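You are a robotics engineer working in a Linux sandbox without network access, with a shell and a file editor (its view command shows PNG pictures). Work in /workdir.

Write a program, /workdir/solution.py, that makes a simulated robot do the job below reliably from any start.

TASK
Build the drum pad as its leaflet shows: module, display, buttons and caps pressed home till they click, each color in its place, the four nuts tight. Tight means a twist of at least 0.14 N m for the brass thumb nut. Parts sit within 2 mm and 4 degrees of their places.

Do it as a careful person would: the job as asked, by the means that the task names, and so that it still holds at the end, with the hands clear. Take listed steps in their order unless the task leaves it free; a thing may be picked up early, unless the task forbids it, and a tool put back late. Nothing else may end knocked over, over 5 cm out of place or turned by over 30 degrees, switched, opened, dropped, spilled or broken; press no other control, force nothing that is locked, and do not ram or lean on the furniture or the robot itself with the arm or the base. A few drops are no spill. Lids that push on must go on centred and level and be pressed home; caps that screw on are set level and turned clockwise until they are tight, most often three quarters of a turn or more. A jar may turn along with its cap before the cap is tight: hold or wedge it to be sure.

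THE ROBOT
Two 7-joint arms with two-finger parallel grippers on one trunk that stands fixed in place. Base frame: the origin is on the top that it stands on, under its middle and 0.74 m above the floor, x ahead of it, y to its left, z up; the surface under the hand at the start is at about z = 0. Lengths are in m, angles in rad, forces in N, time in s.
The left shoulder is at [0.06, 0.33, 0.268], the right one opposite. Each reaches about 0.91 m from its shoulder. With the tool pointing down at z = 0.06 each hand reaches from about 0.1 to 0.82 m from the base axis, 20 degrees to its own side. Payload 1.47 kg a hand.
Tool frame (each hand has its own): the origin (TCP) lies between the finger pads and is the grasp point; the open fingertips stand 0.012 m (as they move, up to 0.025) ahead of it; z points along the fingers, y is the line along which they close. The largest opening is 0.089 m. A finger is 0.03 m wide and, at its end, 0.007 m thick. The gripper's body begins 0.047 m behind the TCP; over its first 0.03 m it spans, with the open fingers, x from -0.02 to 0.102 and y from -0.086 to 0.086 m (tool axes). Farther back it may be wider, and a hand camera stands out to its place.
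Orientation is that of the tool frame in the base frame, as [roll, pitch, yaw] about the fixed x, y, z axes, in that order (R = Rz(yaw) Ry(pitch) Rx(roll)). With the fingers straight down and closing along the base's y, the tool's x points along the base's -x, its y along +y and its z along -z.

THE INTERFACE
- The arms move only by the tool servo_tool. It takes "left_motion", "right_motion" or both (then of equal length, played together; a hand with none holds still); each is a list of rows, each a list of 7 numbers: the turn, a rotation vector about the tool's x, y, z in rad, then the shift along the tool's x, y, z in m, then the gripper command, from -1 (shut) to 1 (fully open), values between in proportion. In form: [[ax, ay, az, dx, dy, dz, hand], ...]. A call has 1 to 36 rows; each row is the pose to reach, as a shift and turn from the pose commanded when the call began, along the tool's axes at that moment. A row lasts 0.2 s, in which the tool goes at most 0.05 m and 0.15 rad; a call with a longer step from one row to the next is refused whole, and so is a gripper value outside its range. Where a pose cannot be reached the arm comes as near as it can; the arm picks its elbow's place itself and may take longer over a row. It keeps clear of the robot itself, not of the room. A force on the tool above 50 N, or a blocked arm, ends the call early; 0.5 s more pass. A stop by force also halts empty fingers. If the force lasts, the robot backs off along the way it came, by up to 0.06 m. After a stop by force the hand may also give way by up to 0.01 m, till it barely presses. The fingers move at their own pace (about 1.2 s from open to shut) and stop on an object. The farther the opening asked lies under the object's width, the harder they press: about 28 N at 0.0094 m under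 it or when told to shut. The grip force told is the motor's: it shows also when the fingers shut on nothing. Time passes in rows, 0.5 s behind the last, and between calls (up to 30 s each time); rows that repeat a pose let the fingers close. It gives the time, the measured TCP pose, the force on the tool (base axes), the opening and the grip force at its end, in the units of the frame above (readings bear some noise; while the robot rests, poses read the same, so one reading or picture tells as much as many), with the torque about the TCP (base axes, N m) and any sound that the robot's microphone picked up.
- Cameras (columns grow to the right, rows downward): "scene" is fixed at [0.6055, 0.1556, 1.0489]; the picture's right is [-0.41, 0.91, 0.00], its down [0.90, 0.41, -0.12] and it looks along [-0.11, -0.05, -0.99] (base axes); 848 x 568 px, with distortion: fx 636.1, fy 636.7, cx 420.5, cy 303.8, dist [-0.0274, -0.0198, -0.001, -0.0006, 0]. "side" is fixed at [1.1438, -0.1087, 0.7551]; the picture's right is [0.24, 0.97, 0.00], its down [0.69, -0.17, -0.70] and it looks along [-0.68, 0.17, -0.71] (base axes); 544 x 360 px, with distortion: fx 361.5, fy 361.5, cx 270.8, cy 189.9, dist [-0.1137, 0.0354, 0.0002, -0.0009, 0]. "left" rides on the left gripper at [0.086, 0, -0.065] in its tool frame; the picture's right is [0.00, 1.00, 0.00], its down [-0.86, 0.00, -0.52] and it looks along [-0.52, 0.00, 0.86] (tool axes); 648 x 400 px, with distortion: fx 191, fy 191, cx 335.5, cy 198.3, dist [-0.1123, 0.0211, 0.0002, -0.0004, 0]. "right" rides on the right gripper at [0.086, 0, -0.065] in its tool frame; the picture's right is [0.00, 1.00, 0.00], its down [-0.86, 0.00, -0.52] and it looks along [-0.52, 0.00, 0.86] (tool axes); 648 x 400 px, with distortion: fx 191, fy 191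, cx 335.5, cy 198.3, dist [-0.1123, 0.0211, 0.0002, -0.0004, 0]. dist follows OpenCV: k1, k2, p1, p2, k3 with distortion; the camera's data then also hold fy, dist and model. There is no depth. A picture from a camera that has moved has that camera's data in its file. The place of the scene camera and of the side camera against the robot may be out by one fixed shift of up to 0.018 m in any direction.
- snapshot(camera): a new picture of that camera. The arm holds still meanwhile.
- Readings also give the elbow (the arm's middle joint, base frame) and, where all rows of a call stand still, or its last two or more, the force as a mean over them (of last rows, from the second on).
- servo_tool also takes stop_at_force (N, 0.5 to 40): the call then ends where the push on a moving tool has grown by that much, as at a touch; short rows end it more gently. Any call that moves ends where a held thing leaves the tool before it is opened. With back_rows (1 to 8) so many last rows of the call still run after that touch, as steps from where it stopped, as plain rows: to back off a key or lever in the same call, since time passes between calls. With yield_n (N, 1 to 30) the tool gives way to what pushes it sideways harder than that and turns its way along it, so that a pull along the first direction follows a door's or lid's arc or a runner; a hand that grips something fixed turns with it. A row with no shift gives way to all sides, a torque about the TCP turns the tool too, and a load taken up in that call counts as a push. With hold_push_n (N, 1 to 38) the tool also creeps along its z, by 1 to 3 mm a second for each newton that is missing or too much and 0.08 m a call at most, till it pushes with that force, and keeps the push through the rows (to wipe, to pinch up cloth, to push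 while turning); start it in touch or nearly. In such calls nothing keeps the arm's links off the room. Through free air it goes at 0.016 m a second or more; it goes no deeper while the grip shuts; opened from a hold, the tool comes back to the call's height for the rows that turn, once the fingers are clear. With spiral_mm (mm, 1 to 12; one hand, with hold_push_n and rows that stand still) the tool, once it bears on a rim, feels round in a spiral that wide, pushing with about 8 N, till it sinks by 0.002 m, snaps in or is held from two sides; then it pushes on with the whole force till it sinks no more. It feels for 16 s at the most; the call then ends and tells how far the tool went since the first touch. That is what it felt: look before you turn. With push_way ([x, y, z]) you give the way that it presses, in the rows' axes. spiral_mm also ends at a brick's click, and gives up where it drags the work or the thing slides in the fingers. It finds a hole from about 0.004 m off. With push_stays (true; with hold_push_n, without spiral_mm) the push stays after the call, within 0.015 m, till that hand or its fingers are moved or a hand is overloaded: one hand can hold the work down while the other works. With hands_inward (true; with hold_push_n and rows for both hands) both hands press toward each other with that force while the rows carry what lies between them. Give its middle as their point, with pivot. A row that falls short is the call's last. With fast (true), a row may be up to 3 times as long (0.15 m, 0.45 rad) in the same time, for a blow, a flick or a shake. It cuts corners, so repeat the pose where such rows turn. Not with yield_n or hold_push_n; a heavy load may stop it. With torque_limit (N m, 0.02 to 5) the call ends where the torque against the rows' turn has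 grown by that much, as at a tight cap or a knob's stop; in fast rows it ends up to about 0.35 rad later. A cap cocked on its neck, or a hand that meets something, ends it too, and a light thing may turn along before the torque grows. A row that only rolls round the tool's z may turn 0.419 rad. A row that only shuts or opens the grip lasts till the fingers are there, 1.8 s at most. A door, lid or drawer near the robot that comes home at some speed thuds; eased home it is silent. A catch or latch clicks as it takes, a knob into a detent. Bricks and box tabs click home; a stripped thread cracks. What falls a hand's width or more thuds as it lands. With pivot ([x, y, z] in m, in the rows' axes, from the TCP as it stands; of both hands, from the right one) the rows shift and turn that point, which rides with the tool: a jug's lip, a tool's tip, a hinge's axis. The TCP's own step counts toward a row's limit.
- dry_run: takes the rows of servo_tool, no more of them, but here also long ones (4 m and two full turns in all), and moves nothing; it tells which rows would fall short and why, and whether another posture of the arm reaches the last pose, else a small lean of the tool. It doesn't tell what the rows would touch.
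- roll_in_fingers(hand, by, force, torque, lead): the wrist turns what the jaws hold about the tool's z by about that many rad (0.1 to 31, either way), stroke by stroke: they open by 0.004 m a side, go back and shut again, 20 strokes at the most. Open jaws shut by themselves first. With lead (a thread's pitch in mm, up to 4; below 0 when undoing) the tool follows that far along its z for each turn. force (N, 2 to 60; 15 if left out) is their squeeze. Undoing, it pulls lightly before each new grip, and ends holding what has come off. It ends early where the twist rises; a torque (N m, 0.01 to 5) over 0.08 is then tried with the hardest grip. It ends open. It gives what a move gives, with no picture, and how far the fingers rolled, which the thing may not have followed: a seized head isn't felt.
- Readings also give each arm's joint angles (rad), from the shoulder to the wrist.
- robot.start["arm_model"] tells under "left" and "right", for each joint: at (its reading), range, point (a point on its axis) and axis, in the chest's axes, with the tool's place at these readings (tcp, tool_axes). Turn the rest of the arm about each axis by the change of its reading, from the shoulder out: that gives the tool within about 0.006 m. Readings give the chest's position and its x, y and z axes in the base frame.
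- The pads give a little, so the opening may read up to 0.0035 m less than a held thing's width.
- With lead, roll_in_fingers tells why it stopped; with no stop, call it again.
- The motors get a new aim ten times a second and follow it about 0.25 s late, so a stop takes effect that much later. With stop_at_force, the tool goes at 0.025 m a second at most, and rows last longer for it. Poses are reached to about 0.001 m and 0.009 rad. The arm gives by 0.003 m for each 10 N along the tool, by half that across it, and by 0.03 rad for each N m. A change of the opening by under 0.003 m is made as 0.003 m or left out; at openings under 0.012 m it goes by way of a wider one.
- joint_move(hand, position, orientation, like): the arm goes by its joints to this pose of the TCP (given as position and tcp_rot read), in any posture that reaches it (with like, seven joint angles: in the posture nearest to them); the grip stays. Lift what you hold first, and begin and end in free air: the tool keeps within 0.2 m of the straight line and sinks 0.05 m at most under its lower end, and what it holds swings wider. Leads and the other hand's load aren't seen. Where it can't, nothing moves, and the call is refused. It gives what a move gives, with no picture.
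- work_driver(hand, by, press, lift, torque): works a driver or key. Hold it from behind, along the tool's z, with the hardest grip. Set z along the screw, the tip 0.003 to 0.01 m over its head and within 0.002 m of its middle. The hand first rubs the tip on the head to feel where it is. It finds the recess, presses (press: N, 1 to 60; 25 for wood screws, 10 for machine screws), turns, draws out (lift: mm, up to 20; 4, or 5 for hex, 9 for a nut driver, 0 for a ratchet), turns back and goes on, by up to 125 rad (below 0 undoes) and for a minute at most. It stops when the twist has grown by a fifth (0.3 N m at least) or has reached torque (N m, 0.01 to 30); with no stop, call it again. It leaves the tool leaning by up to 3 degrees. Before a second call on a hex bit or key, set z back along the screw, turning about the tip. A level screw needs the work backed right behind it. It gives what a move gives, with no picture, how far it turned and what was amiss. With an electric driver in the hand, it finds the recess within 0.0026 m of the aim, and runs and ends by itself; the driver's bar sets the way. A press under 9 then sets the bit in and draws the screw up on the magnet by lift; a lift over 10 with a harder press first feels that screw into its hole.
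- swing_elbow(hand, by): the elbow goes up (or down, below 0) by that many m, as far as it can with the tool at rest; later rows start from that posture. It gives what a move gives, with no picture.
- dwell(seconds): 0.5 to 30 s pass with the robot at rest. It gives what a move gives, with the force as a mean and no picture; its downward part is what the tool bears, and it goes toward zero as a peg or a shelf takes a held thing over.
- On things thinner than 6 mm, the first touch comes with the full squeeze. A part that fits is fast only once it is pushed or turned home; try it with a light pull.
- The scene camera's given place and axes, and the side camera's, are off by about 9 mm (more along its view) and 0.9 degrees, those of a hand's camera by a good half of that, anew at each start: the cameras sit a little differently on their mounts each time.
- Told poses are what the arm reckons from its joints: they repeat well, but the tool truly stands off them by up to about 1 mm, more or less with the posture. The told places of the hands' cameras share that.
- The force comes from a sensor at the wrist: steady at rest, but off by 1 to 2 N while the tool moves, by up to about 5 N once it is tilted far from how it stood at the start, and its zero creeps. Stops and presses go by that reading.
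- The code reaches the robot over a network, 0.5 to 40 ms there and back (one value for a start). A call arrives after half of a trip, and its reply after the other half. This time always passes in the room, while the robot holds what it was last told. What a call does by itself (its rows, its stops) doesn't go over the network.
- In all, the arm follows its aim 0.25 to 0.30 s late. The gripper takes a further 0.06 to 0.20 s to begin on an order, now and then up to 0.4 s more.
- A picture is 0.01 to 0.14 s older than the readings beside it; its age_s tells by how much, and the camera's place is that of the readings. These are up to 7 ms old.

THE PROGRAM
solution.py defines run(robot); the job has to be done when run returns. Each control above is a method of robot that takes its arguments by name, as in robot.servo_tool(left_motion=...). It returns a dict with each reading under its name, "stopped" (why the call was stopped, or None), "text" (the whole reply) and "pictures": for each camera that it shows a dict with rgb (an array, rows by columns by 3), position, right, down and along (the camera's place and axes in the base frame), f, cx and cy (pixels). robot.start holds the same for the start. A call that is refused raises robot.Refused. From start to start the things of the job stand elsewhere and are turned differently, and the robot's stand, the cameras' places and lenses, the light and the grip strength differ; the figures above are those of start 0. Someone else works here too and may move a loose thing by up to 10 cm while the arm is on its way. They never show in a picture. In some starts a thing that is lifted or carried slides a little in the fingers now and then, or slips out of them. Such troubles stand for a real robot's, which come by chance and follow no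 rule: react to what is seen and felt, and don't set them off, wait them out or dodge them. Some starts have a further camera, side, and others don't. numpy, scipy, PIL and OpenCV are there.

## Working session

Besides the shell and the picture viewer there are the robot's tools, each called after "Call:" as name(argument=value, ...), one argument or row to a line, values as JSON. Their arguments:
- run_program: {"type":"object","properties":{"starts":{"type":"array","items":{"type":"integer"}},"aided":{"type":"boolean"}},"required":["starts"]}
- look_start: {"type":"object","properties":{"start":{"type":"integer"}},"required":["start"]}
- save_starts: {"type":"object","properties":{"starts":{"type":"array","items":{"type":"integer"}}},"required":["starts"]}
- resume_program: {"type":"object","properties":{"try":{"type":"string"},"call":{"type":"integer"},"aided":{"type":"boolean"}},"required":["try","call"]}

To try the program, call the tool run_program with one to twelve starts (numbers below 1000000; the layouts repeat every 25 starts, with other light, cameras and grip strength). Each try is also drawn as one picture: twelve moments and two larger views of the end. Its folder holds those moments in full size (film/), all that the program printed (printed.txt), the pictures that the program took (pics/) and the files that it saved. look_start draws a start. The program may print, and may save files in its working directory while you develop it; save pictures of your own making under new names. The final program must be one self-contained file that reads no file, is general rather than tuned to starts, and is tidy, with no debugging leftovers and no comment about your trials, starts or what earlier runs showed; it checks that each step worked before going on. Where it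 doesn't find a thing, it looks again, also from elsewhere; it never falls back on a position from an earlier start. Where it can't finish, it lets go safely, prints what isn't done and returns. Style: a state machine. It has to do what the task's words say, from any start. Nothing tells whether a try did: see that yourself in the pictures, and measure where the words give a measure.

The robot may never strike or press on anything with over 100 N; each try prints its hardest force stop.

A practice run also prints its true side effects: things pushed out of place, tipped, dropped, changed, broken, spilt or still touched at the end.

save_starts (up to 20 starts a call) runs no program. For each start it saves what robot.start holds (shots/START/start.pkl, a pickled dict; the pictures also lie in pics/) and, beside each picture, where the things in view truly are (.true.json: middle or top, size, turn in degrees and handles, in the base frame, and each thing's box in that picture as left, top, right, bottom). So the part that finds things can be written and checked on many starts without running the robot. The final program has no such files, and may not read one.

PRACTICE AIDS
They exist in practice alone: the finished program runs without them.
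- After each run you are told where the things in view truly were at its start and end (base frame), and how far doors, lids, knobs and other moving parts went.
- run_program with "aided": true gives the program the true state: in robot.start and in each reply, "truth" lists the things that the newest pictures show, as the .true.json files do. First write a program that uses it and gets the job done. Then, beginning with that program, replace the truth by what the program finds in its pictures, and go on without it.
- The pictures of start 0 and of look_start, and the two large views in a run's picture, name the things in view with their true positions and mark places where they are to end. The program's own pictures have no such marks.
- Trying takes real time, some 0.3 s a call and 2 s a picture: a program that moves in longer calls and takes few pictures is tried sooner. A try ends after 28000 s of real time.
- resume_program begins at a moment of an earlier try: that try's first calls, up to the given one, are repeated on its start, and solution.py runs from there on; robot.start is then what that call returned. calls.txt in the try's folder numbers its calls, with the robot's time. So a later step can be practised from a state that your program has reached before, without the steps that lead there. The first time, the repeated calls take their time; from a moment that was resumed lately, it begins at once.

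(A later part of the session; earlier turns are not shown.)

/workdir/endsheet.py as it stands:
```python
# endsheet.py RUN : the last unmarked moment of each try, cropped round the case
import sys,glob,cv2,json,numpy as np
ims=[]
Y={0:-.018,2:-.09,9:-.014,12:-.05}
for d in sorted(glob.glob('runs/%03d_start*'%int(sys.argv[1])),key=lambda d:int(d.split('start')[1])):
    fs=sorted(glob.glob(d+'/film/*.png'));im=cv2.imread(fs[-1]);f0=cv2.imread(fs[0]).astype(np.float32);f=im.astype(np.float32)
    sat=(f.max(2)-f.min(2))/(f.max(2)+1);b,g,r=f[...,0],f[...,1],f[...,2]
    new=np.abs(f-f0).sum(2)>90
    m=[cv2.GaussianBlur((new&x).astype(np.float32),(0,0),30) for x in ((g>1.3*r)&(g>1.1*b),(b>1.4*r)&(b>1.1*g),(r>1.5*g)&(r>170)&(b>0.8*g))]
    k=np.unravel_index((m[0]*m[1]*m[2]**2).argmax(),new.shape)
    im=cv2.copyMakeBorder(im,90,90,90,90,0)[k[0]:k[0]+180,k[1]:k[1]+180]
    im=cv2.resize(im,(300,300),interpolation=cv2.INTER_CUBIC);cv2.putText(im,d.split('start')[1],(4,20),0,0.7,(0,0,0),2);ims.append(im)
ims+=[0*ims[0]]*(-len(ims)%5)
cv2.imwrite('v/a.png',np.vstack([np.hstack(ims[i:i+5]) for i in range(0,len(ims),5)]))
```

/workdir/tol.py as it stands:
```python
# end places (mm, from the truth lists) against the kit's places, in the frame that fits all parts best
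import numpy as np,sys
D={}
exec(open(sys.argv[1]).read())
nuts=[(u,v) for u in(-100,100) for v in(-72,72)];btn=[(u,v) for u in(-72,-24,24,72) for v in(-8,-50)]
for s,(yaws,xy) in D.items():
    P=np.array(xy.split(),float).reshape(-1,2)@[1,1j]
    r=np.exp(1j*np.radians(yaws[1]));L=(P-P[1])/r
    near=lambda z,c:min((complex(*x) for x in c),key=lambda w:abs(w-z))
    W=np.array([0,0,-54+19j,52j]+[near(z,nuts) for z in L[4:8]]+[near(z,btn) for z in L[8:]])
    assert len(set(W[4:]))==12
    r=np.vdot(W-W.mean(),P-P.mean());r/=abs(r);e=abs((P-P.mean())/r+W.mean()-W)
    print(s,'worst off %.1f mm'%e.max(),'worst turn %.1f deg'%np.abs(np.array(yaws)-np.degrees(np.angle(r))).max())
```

Call:
run_program(
  starts=[140,141,142,143,144,145,146,147,148,149],
)

```text
start 140: the program ran to its end; ended at 1478 s after 964 calls; force stops 0; side effects: none; picture: runs/043_start140/film.png
truly, at the start (base frame, m): encoder board middle [0.448, 0.275, 0.045], turned 90.0 degrees; face plate middle [0.465, -0.31, 0.025], turned 90.0 degrees; controller module middle [0.688, -0.151, 0.007], turned 90.0 degrees; round display middle [0.663, 0.111, 0.019], turned -10.0 degrees; brass thumb nut middle [0.523, -0.169, 0.016], turned 155.0 degrees; brass thumb nut middle [0.604, -0.13, 0.016], turned -20.0 degrees; brass thumb nut middle [0.699, -0.091, 0.007], turned 70.0 degrees; brass thumb nut middle [0.635, -0.081, 0.016], turned -137.0 degrees; arcade button middle [0.524, 0.143, 0.022], turned -83.0 degrees; arcade button middle [0.645, 0.305, 0.028], turned 90.0 degrees; arcade button middle [0.58, 0.365, 0.028], turned 90.0 degrees; arcade button middle [0.667, 0.062, 0.023], turned 66.0 degrees; arcade button middle [0.669, 0.354, 0.022], turned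 56.0 degrees; arcade button middle [0.58, 0.305, 0.028], turned 90.0 degrees; arcade button middle [0.6, 0.158, 0.023], turned 42.0 degrees; arcade button middle [0.565, 0.257, 0.023], turned -157.0 degrees
truly, at the end (base frame, m): encoder board middle [0.484, -0.01, 0.045], turned 89.0 degrees; face plate middle [0.484, -0.01, 0.051], turned 89.0 degrees; controller module middle [0.464, -0.064, 0.033], turned 89.0 degrees; round display middle [0.432, -0.009, 0.041], turned 89.0 degrees; brass thumb nut middle [0.557, 0.088, 0.059], turned 174.0 degrees; brass thumb nut middle [0.554, -0.111, 0.059], turned -34.0 degrees; brass thumb nut middle [0.41, -0.11, 0.059], turned -153.0 degrees; brass thumb nut middle [0.413, 0.09, 0.059], turned -134.0 degrees; arcade button middle [0.491, -0.082, 0.045], turned 77.0 degrees; arcade button middle [0.492, -0.034, 0.045], turned 44.0 degrees; arcade button middle [0.492, 0.014, 0.045], turned 45.0 degrees; arcade button middle [0.493, 0.062, 0.045], turned 5.0 degrees; arcade button middle [0.534, -0.035, 0.045], turned 59.0 degrees; arcade button middle [0.533, -0.083, 0.045], turned 56.0 degrees; arcade button middle [0.534, 0.013, 0.045], turned -94.0 degrees; arcade button middle [0.535, 0.061, 0.045], turned -117.0 degrees
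Setback with the slate display at (0, 52): the fingers didn't close on it as they should.
All done.

start 141: the program ran to its end; ended at 1451 s after 938 calls; force stops 0; side effects: none; picture: runs/043_start141/film.png
truly, at the start (base frame, m): encoder board middle [0.448, 0.275, 0.045], turned 90.0 degrees; face plate middle [0.465, -0.31, 0.025], turned 90.0 degrees; controller module middle [0.509, -0.158, 0.016], turned -11.0 degrees; round display middle [0.649, 0.121, 0.019], turned -5.0 degrees; brass thumb nut middle [0.632, 0.028, 0.016], turned 0.0 degrees; brass thumb nut middle [0.642, -0.309, 0.016], turned -178.0 degrees; brass thumb nut middle [0.587, -0.148, 0.016], turned 71.0 degrees; brass thumb nut middle [0.694, 0.011, 0.009], turned -81.0 degrees; arcade button middle [0.526, 0.139, 0.022], turned -49.0 degrees; arcade button middle [0.645, 0.305, 0.028], turned 90.0 degrees; arcade button middle [0.556, 0.359, 0.023], turned 104.0 degrees; arcade button middle [0.685, 0.172, 0.018], turned 0.0 degrees; arcade button middle [0.621, 0.37, 0.023], turned -157.0 degrees; arcade button middle [0.672, 0.239, 0.023], turned -75.0 degrees; arcade button middle [0.592, 0.178, 0.023], turned 63.0 degrees; arcade button middle [0.595, 0.114, 0.023], turned 169.0 degrees
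truly, at the end (base frame, m): encoder board middle [0.487, -0.009, 0.045], turned 89.0 degrees; face plate middle [0.487, -0.01, 0.051], turned 89.0 degrees; controller module middle [0.467, -0.063, 0.032], turned 89.0 degrees; round display middle [0.435, -0.009, 0.041], turned 90.0 degrees; brass thumb nut middle [0.416, 0.091, 0.059], turned -22.0 degrees; brass thumb nut middle [0.558, -0.11, 0.059], turned -167.0 degrees; brass thumb nut middle [0.414, -0.109, 0.059], turned 68.0 degrees; brass thumb nut middle [0.56, 0.09, 0.059], turned 124.0 degrees; arcade button middle [0.537, 0.014, 0.045], turned 50.0 degrees; arcade button middle [0.495, -0.034, 0.045], turned 45.0 degrees; arcade button middle [0.495, 0.014, 0.045], turned 53.0 degrees; arcade button middle [0.496, 0.062, 0.045], turned 35.0 degrees; arcade button middle [0.537, -0.034, 0.045], turned -154.0 degrees; arcade button middle [0.536, -0.082, 0.045], turned -112.0 degrees; arcade button middle [0.494, -0.082, 0.045], turned 61.0 degrees; arcade button middle [0.538, 0.062, 0.045], turned 106.0 degrees
All done.

start 142: the program ran to its end; ended at 1482 s after 993 calls; force stops 0; side effects: none; picture: runs/043_start142/film.png
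truly, at the start (base frame, m): encoder board middle [0.448, 0.175, 0.045], turned 90.0 degrees; face plate middle [0.465, -0.41, 0.025], turned 90.0 degrees; controller module middle [0.658, -0.211, 0.016], turned 175.0 degrees; round display middle [0.584, 0.037, 0.019], turned -145.0 degrees; brass thumb nut middle [0.537, 0.038, 0.016], turned -26.0 degrees; brass thumb nut middle [0.705, -0.383, 0.007], turned 20.0 degrees; brass thumb nut middle [0.631, -0.301, 0.016], turned -39.0 degrees; brass thumb nut middle [0.567, 0.084, 0.016], turned 155.0 degrees; arcade button middle [0.557, 0.148, 0.023], turned -17.0 degrees; arcade button middle [0.643, 0.015, 0.022], turned 59.0 degrees; arcade button middle [0.565, 0.264, 0.023], turned -34.0 degrees; arcade button middle [0.698, -0.157, 0.013], turned -29.0 degrees; arcade button middle [0.651, 0.221, 0.023], turned -97.0 degrees; arcade button middle [0.626, -0.042, 0.023], turned 43.0 degrees; arcade button middle [0.469, 0.048, 0.023], turned -85.0 degrees; arcade button middle [0.669, 0.08, 0.021], turned -96.0 degrees
truly, at the end (base frame, m): encoder board middle [0.485, -0.108, 0.045], turned 90.0 degrees; face plate middle [0.486, -0.108, 0.051], turned 90.0 degrees; controller module middle [0.466, -0.162, 0.033], turned 90.0 degrees; round display middle [0.433, -0.108, 0.041], turned 88.0 degrees; brass thumb nut middle [0.413, -0.009, 0.059], turned 6.0 degrees; brass thumb nut middle [0.414, -0.209, 0.059], turned -114.0 degrees; brass thumb nut middle [0.557, -0.009, 0.059], turned -36.0 degrees; brass thumb nut middle [0.558, -0.209, 0.059], turned 114.0 degrees; arcade button middle [0.494, -0.18, 0.045], turned 45.0 degrees; arcade button middle [0.494, -0.132, 0.045], turned -113.0 degrees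; arcade button middle [0.494, -0.084, 0.045], turned -116.0 degrees; arcade button middle [0.494, -0.036, 0.045], turned -159.0 degrees; arcade button middle [0.536, -0.132, 0.045], turned 53.0 degrees; arcade button middle [0.536, -0.18, 0.045], turned 41.0 degrees; arcade button middle [0.536, -0.084, 0.045], turned -111.0 degrees; arcade button middle [0.536, -0.036, 0.045], turned 73.0 degrees
Setback with the green cap at (38, 52): the fingers met something on their way down.
All done.

start 143: the program ran to its end; ended at 1277 s after 884 calls; force stops 0; side effects: none; picture: runs/043_start143/film.png
truly, at the start (base frame, m): encoder board middle [0.448, 0.175, 0.045], turned 90.0 degrees; face plate middle [0.465, -0.41, 0.025], turned 90.0 degrees; controller module middle [0.633, -0.352, 0.016], turned 125.0 degrees; round display middle [0.646, 0.028, 0.019], turned 79.0 degrees; brass thumb nut middle [0.7, -0.093, 0.007], turned -69.0 degrees; brass thumb nut middle [0.63, -0.186, 0.016], turned -172.0 degrees; brass thumb nut middle [0.655, -0.035, 0.016], turned 75.0 degrees; brass thumb nut middle [0.597, -0.078, 0.016], turned 161.0 degrees; arcade button middle [0.54, 0.057, 0.022], turned 134.0 degrees; arcade button middle [0.645, 0.205, 0.028], turned 90.0 degrees; arcade button middle [0.58, 0.265, 0.028], turned 90.0 degrees; arcade button middle [0.599, 0.1, 0.022], turned 72.0 degrees; arcade button middle [0.705, 0.262, 0.014], turned 9.0 degrees; arcade button middle [0.558, 0.194, 0.023], turned -22.0 degrees; arcade button middle [0.595, 0.043, 0.023], turned -137.0 degrees; arcade button middle [0.645, 0.145, 0.028], turned 90.0 degrees
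truly, at the end (base frame, m): encoder board middle [0.484, -0.11, 0.045], turned 89.0 degrees; face plate middle [0.484, -0.11, 0.051], turned 89.0 degrees; controller module middle [0.465, -0.164, 0.032], turned 89.0 degrees; round display middle [0.432, -0.11, 0.041], turned 89.0 degrees; brass thumb nut middle [0.412, -0.21, 0.059], turned 138.0 degrees; brass thumb nut middle [0.556, -0.211, 0.059], turned 160.0 degrees; brass thumb nut middle [0.413, -0.01, 0.059], turned 90.0 degrees; brass thumb nut middle [0.557, -0.011, 0.059], turned 105.0 degrees; arcade button middle [0.492, -0.182, 0.045], turned 53.0 degrees; arcade button middle [0.492, -0.134, 0.045], turned 59.0 degrees; arcade button middle [0.492, -0.086, 0.045], turned 45.0 degrees; arcade button middle [0.535, -0.038, 0.045], turned -104.0 degrees; arcade button middle [0.534, -0.134, 0.045], turned 21.0 degrees; arcade button middle [0.534, -0.182, 0.045], turned -124.0 degrees; arcade button middle [0.534, -0.086, 0.045], turned 22.0 degrees; arcade button middle [0.493, -0.038, 0.045], turned 60.0 degrees
Setback with the brass nut at (-100, -72): the fingers didn't close on it as they should.
All done.

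start 144: the program ran to its end; ended at 1477 s after 983 calls; force stops 0; side effects: none; picture: runs/043_start144/film.png
truly, at the start (base frame, m): encoder board middle [0.448, 0.275, 0.045], turned 90.0 degrees; face plate middle [0.465, -0.31, 0.025], turned 90.0 degrees; controller module middle [0.635, -0.015, 0.016], turned -98.0 degrees; round display middle [0.6, 0.103, 0.019], turned -54.0 degrees; brass thumb nut middle [0.607, 0.17, 0.016], turned -132.0 degrees; brass thumb nut middle [0.594, -0.004, 0.016], turned 59.0 degrees; brass thumb nut middle [0.497, 0.14, 0.016], turned 87.0 degrees; brass thumb nut middle [0.645, 0.062, 0.016], turned 90.0 degrees; arcade button middle [0.58, 0.245, 0.028], turned 90.0 degrees; arcade button middle [0.645, 0.305, 0.028], turned 90.0 degrees; arcade button middle [0.58, 0.365, 0.028], turned 90.0 degrees; arcade button middle [0.699, 0.173, 0.013], turned -1.0 degrees; arcade button middle [0.645, 0.365, 0.028], turned 90.0 degrees; arcade button middle [0.565, 0.3, 0.022], turned 62.0 degrees; arcade button middle [0.551, 0.178, 0.023], turned -43.0 degrees; arcade button middle [0.644, 0.232, 0.023], turned 145.0 degrees
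truly, at the end (base frame, m): encoder board middle [0.486, -0.011, 0.045], turned 89.0 degrees; face plate middle [0.486, -0.012, 0.051], turned 90.0 degrees; controller module middle [0.466, -0.065, 0.033], turned 89.0 degrees; round display middle [0.434, -0.011, 0.041], turned 90.0 degrees; brass thumb nut middle [0.558, 0.088, 0.059], turned -172.0 degrees; brass thumb nut middle [0.558, -0.112, 0.059], turned 51.0 degrees; brass thumb nut middle [0.414, 0.089, 0.06], turned 27.0 degrees; brass thumb nut middle [0.414, -0.111, 0.059], turned 45.0 degrees; arcade button middle [0.494, -0.084, 0.045], turned 45.0 degrees; arcade button middle [0.494, -0.036, 0.045], turned 45.0 degrees; arcade button middle [0.494, 0.012, 0.045], turned 73.0 degrees; arcade button middle [0.494, 0.06, 0.045], turned -43.0 degrees; arcade button middle [0.536, -0.084, 0.045], turned 56.0 degrees; arcade button middle [0.536, -0.036, 0.045], turned 14.0 degrees; arcade button middle [0.536, 0.012, 0.045], turned -45.0 degrees; arcade button middle [0.536, 0.06, 0.045], turned -87.0 degrees
Setback with the green button at (24, -8): it doesn't sit in the fingers as it should.
Setback with the red button at (24, -50): it doesn't sit in the fingers as it should.
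Setback with the blue button at (72, -50): it left the fingers.
All done.

start 145: the program ran to its end; ended at 1423 s after 950 calls; force stops 0; side effects: none; picture: runs/043_start145/film.png
truly, at the start (base frame, m): encoder board middle [0.448, 0.325, 0.045], turned 90.0 degrees; face plate middle [0.465, -0.26, 0.025], turned 90.0 degrees; controller module middle [0.663, -0.113, 0.016], turned -180.0 degrees; round display middle [0.618, 0.159, 0.019], turned -7.0 degrees; brass thumb nut middle [0.595, -0.139, 0.016], turned -35.0 degrees; brass thumb nut middle [0.598, 0.005, 0.016], turned 71.0 degrees; brass thumb nut middle [0.526, -0.103, 0.016], turned 55.0 degrees; brass thumb nut middle [0.595, 0.101, 0.016], turned -58.0 degrees; arcade button middle [0.597, 0.306, 0.022], turned -159.0 degrees; arcade button middle [0.645, 0.355, 0.028], turned 90.0 degrees; arcade button middle [0.567, 0.375, 0.022], turned -120.0 degrees; arcade button middle [0.66, -0.002, 0.023], turned -95.0 degrees; arcade button middle [0.645, 0.415, 0.028], turned 90.0 degrees; arcade button middle [0.687, 0.278, 0.018], turned -2.0 degrees; arcade button middle [0.535, 0.198, 0.022], turned -123.0 degrees; arcade button middle [0.476, 0.203, 0.023], turned 26.0 degrees
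truly, at the end (base frame, m): encoder board middle [0.485, 0.041, 0.045], turned 89.0 degrees; face plate middle [0.485, 0.041, 0.051], turned 89.0 degrees; controller module middle [0.465, -0.013, 0.032], turned 89.0 degrees; round display middle [0.433, 0.041, 0.041], turned 90.0 degrees; brass thumb nut middle [0.558, 0.139, 0.059], turned -31.0 degrees; brass thumb nut middle [0.412, -0.059, 0.059], turned -4.0 degrees; brass thumb nut middle [0.414, 0.141, 0.059], turned -12.0 degrees; brass thumb nut middle [0.556, -0.061, 0.059], turned -52.0 degrees; arcade button middle [0.535, 0.064, 0.045], turned 32.0 degrees; arcade button middle [0.493, 0.017, 0.045], turned 54.0 degrees; arcade button middle [0.493, 0.065, 0.045], turned 15.0 degrees; arcade button middle [0.536, 0.112, 0.045], turned 51.0 degrees; arcade button middle [0.534, -0.032, 0.045], turned 45.0 degrees; arcade button middle [0.535, 0.016, 0.045], turned -115.0 degrees; arcade button middle [0.492, -0.031, 0.045], turned 15.0 degrees; arcade button middle [0.494, 0.113, 0.045], turned 71.0 degrees
Setback with the yellow button at (-24, -8): the fingers didn't close on it as they should.
Setback with the white button at (-24, -50): something lies where it was to be put.
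All done.

start 146: the program ran to its end; ended at 1518 s after 980 calls; force stops 0; side effects: none; picture: runs/043_start146/film.png
truly, at the start (base frame, m): encoder board middle [0.398, 0.225, 0.045], turned 90.0 degrees; face plate middle [0.415, -0.36, 0.025], turned 90.0 degrees; controller module middle [0.606, -0.077, 0.016], turned -180.0 degrees; round display middle [0.548, -0.06, 0.019], turned -169.0 degrees; brass thumb nut middle [0.61, -0.335, 0.016], turned -40.0 degrees; brass thumb nut middle [0.618, -0.037, 0.016], turned -178.0 degrees; brass thumb nut middle [0.638, -0.001, 0.009], turned 82.0 degrees; brass thumb nut middle [0.594, -0.188, 0.016], turned 80.0 degrees; arcade button middle [0.517, 0.162, 0.022], turned 157.0 degrees; arcade button middle [0.615, 0.214, 0.022], turned -40.0 degrees; arcade button middle [0.528, 0.325, 0.023], turned 53.0 degrees; arcade button middle [0.47, 0.103, 0.023], turned 177.0 degrees; arcade button middle [0.595, 0.315, 0.028], turned 90.0 degrees; arcade button middle [0.55, 0.26, 0.023], turned -81.0 degrees; arcade button middle [0.525, 0.078, 0.023], turned -76.0 degrees; arcade button middle [0.607, 0.153, 0.023], turned -120.0 degrees
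truly, at the end (base frame, m): encoder board middle [0.436, -0.06, 0.045], turned 89.0 degrees; face plate middle [0.437, -0.06, 0.051], turned 90.0 degrees; controller module middle [0.416, -0.114, 0.032], turned 89.0 degrees; round display middle [0.384, -0.06, 0.041], turned 90.0 degrees; brass thumb nut middle [0.507, -0.161, 0.059], turned -34.0 degrees; brass thumb nut middle [0.508, 0.039, 0.059], turned 155.0 degrees; brass thumb nut middle [0.363, -0.16, 0.059], turned -136.0 degrees; brass thumb nut middle [0.364, 0.04, 0.059], turned 90.0 degrees; arcade button middle [0.444, -0.132, 0.045], turned 18.0 degrees; arcade button middle [0.444, -0.084, 0.045], turned 41.0 degrees; arcade button middle [0.445, -0.036, 0.045], turned 18.0 degrees; arcade button middle [0.487, 0.012, 0.045], turned 53.0 degrees; arcade button middle [0.486, -0.132, 0.045], turned 45.0 degrees; arcade button middle [0.486, -0.084, 0.045], turned -132.0 degrees; arcade button middle [0.487, -0.036, 0.045], turned -4.0 degrees; arcade button middle [0.445, 0.012, 0.045], turned 27.0 degrees
Setback with the slate display at (0, 52): it left the fingers.
All done.

start 147: the program ran to its end; ended at 1356 s after 893 calls; force stops 0; side effects: none; picture: runs/043_start147/film.png
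truly, at the start (base frame, m): encoder board middle [0.448, 0.175, 0.045], turned 90.0 degrees; face plate middle [0.465, -0.41, 0.025], turned 90.0 degrees; controller module middle [0.611, -0.273, 0.016], turned 103.0 degrees; round display middle [0.674, 0.013, 0.019], turned -153.0 degrees; brass thumb nut middle [0.646, -0.409, 0.016], turned 78.0 degrees; brass thumb nut middle [0.686, -0.233, 0.009], turned 99.0 degrees; brass thumb nut middle [0.525, -0.252, 0.016], turned -111.0 degrees; brass thumb nut middle [0.654, -0.301, 0.016], turned 72.0 degrees; arcade button middle [0.592, 0.069, 0.023], turned -179.0 degrees; arcade button middle [0.645, 0.205, 0.028], turned 90.0 degrees; arcade button middle [0.565, 0.268, 0.023], turned -78.0 degrees; arcade button middle [0.48, 0.041, 0.023], turned 64.0 degrees; arcade button middle [0.671, 0.247, 0.023], turned -91.0 degrees; arcade button middle [0.58, 0.205, 0.028], turned 90.0 degrees; arcade button middle [0.535, 0.032, 0.023], turned 72.0 degrees; arcade button middle [0.645, 0.145, 0.028], turned 90.0 degrees
truly, at the end (base frame, m): encoder board middle [0.485, -0.112, 0.045], turned 90.0 degrees; face plate middle [0.486, -0.112, 0.051], turned 90.0 degrees; controller module middle [0.466, -0.166, 0.033], turned 90.0 degrees; round display middle [0.433, -0.112, 0.041], turned 90.0 degrees; brass thumb nut middle [0.413, -0.012, 0.06], turned 107.0 degrees; brass thumb nut middle [0.414, -0.212, 0.059], turned 118.0 degrees; brass thumb nut middle [0.558, -0.212, 0.059], turned -34.0 degrees; brass thumb nut middle [0.557, -0.012, 0.059], turned 72.0 degrees; arcade button middle [0.494, -0.184, 0.045], turned 12.0 degrees; arcade button middle [0.494, -0.136, 0.045], turned 60.0 degrees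; arcade button middle [0.494, -0.088, 0.045], turned -2.0 degrees; arcade button middle [0.536, -0.04, 0.045], turned 57.0 degrees; arcade button middle [0.536, -0.136, 0.045], turned -126.0 degrees; arcade button middle [0.536, -0.184, 0.045], turned 60.0 degrees; arcade button middle [0.536, -0.088, 0.045], turned 28.0 degrees; arcade button middle [0.494, -0.04, 0.045], turned 61.0 degrees
Setback with the plate: it left the fingers.
Setback with the red cap at (-72, 52): it left the fingers.
All done.

start 148: the program ran to its end; ended at 1374 s after 905 calls; force stops 0; side effects: none; picture: runs/043_start148/film.png
truly, at the start (base frame, m): encoder board middle [0.448, 0.175, 0.045], turned 90.0 degrees; face plate middle [0.465, -0.41, 0.025], turned 90.0 degrees; controller module middle [0.669, -0.273, 0.016], turned -75.0 degrees; round display middle [0.665, 0.032, 0.019], turned -111.0 degrees; brass thumb nut middle [0.562, -0.27, 0.016], turned -128.0 degrees; brass thumb nut middle [0.589, -0.401, 0.016], turned -17.0 degrees; brass thumb nut middle [0.541, 0.14, 0.016], turned 173.0 degrees; brass thumb nut middle [0.646, 0.158, 0.016], turned -3.0 degrees; arcade button middle [0.562, 0.204, 0.022], turned -166.0 degrees; arcade button middle [0.597, 0.008, 0.022], turned -128.0 degrees; arcade button middle [0.56, 0.258, 0.022], turned 66.0 degrees; arcade button middle [0.546, 0.033, 0.023], turned 162.0 degrees; arcade button middle [0.664, 0.273, 0.022], turned 3.0 degrees; arcade button middle [0.614, 0.102, 0.023], turned 168.0 degrees; arcade button middle [0.548, 0.095, 0.023], turned 129.0 degrees; arcade button middle [0.672, 0.091, 0.021], turned -70.0 degrees
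truly, at the end (base frame, m): encoder board middle [0.485, -0.109, 0.045], turned 90.0 degrees; face plate middle [0.486, -0.11, 0.051], turned 90.0 degrees; controller module middle [0.466, -0.163, 0.033], turned 90.0 degrees; round display middle [0.433, -0.109, 0.041], turned 90.0 degrees; brass thumb nut middle [0.414, -0.21, 0.059], turned 162.0 degrees; brass thumb nut middle [0.414, -0.01, 0.059], turned 0.0 degrees; brass thumb nut middle [0.558, -0.21, 0.06], turned 68.0 degrees; brass thumb nut middle [0.558, -0.01, 0.059], turned -42.0 degrees; arcade button middle [0.494, -0.182, 0.045], turned 36.0 degrees; arcade button middle [0.494, -0.134, 0.045], turned -154.0 degrees; arcade button middle [0.494, -0.086, 0.045], turned -98.0 degrees; arcade button middle [0.494, -0.038, 0.045], turned -123.0 degrees; arcade button middle [0.536, -0.134, 0.045], turned -85.0 degrees; arcade button middle [0.536, -0.182, 0.045], turned 44.0 degrees; arcade button middle [0.536, -0.086, 0.045], turned 23.0 degrees; arcade button middle [0.536, -0.038, 0.045], turned 59.0 degrees
All done.

start 149: the program ran to its end; ended at 1321 s after 877 calls; force stops 0; side effects: none; picture: runs/043_start149/film.png
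truly, at the start (base frame, m): encoder board middle [0.448, 0.275, 0.045], turned 90.0 degrees; face plate middle [0.465, -0.31, 0.025], turned 90.0 degrees; controller module middle [0.603, -0.157, 0.016], turned 179.0 degrees; round display middle [0.671, 0.101, 0.019], turned -12.0 degrees; brass thumb nut middle [0.591, -0.217, 0.016], turned -97.0 degrees; brass thumb nut middle [0.641, -0.108, 0.016], turned 90.0 degrees; brass thumb nut middle [0.625, -0.071, 0.016], turned -106.0 degrees; brass thumb nut middle [0.69, -0.082, 0.009], turned 83.0 degrees; arcade button middle [0.605, 0.042, 0.022], turned -57.0 degrees; arcade button middle [0.652, 0.176, 0.022], turned -141.0 degrees; arcade button middle [0.58, 0.365, 0.028], turned 90.0 degrees; arcade button middle [0.573, 0.238, 0.023], turned -19.0 degrees; arcade button middle [0.645, 0.365, 0.028], turned 90.0 degrees; arcade button middle [0.693, 0.314, 0.016], turned -37.0 degrees; arcade button middle [0.507, 0.132, 0.023], turned -83.0 degrees; arcade button middle [0.63, 0.289, 0.023], turned -143.0 degrees
truly, at the end (base frame, m): encoder board middle [0.483, -0.013, 0.045], turned 91.0 degrees; face plate middle [0.482, -0.013, 0.051], turned 90.0 degrees; controller module middle [0.464, -0.067, 0.032], turned 91.0 degrees; round display middle [0.431, -0.014, 0.041], turned 91.0 degrees; brass thumb nut middle [0.555, -0.113, 0.059], turned -109.0 degrees; brass thumb nut middle [0.41, 0.087, 0.059], turned 93.0 degrees; brass thumb nut middle [0.554, 0.087, 0.059], turned -130.0 degrees; brass thumb nut middle [0.411, -0.113, 0.059], turned -145.0 degrees; arcade button middle [0.491, -0.085, 0.045], turned -70.0 degrees; arcade button middle [0.49, -0.037, 0.045], turned 63.0 degrees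; arcade button middle [0.49, 0.011, 0.045], turned 45.0 degrees; arcade button middle [0.49, 0.059, 0.045], turned -137.0 degrees; arcade button middle [0.533, -0.085, 0.045], turned 45.0 degrees; arcade button middle [0.532, -0.037, 0.045], turned 52.0 degrees; arcade button middle [0.532, 0.011, 0.045], turned -66.0 degrees; arcade button middle [0.532, 0.059, 0.045], turned -127.0 degrees
All done.
```

```bash
cd /workdir; python3 endsheet.py 043; cat > end043.txt <<'E'
D[140]=([89,89,89,89],"484 -10 484 -10 464 -64 432 -9 557 88 554 -111 410 -110 413 90 491 -82 492 -34 492 14 493 62 534 -35 533 -83 534 13 535 61")
D[141]=([89,89,89,90],"487 -9 487 -10 467 -63 435 -9 416 91 558 -110 414 -109 560 90 537 14 495 -34 495 14 496 62 537 -34 536 -82 494 -82 538 62")
D[142]=([90,90,90,88],"485 -108 486 -108 466 -162 433 -108 413 -9 414 -209 557 -9 558 -209 494 -180 494 -132 494 -84 494 -36 536 -132 536 -180 536 -84 536 -36")
D[143]=([89,89,89,89],"484 -110 484 -110 465 -164 432 -110 412 -210 556 -211 413 -10 557 -11 492 -182 492 -134 492 -86 535 -38 534 -134 534 -182 534 -86 493 -38")
D[144]=([89,90,89,90],"486 -11 486 -12 466 -65 434 -11 558 88 558 -112 414 89 414 -111 494 -84 494 -36 494 12 494 60 536 -84 536 -36 536 12 536 60")
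D[145]=([89,89,89,90],"485 41 485 41 465 -13 433 41 558 139 412 -59 414 141 556 -61 535 64 493 17 493 65 536 112 534 -32 535 16 492 -31 494 113")
D[146]=([89,90,89,90],"436 -60 437 -60 416 -114 384 -60 507 -161 508 39 363 -160 364 40 444 -132 444 -84 445 -36 487 12 486 -132 486 -84 487 -36 445 12")
D[147]=([90,90,90,90],"485 -112 486 -112 466 -166 433 -112 413 -12 414 -212 558 -212 557 -12 494 -184 494 -136 494 -88 536 -40 536 -136 536 -184 536 -88 494 -40")
D[148]=([90,90,90,90],"485 -109 486 -110 466 -163 433 -109 414 -210 414 -10 558 -210 558 -10 494 -182 494 -134 494 -86 494 -38 536 -134 536 -182 536 -86 536 -38")
D[149]=([91,90,91,91],"483 -13 482 -13 464 -67 431 -14 555 -113 410 87 554 87 411 -113 491 -85 490 -37 490 11 490 59 533 -85 532 -37 532 11 532 59")
E
python3 tol.py end043.txt
```

```text
140 worst off 0.9 mm worst turn 0.2 deg
141 worst off 0.6 mm worst turn 0.6 deg
142 worst off 1.0 mm worst turn 2.1 deg
143 worst off 0.6 mm worst turn 0.7 deg
144 worst off 1.0 mm worst turn 0.8 deg
145 worst off 0.8 mm worst turn 0.7 deg
146 worst off 0.9 mm worst turn 0.7 deg
147 worst off 0.8 mm worst turn 0.1 deg
148 worst off 1.1 mm worst turn 0.1 deg
149 worst off 0.9 mm worst turn 0.7 deg
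```

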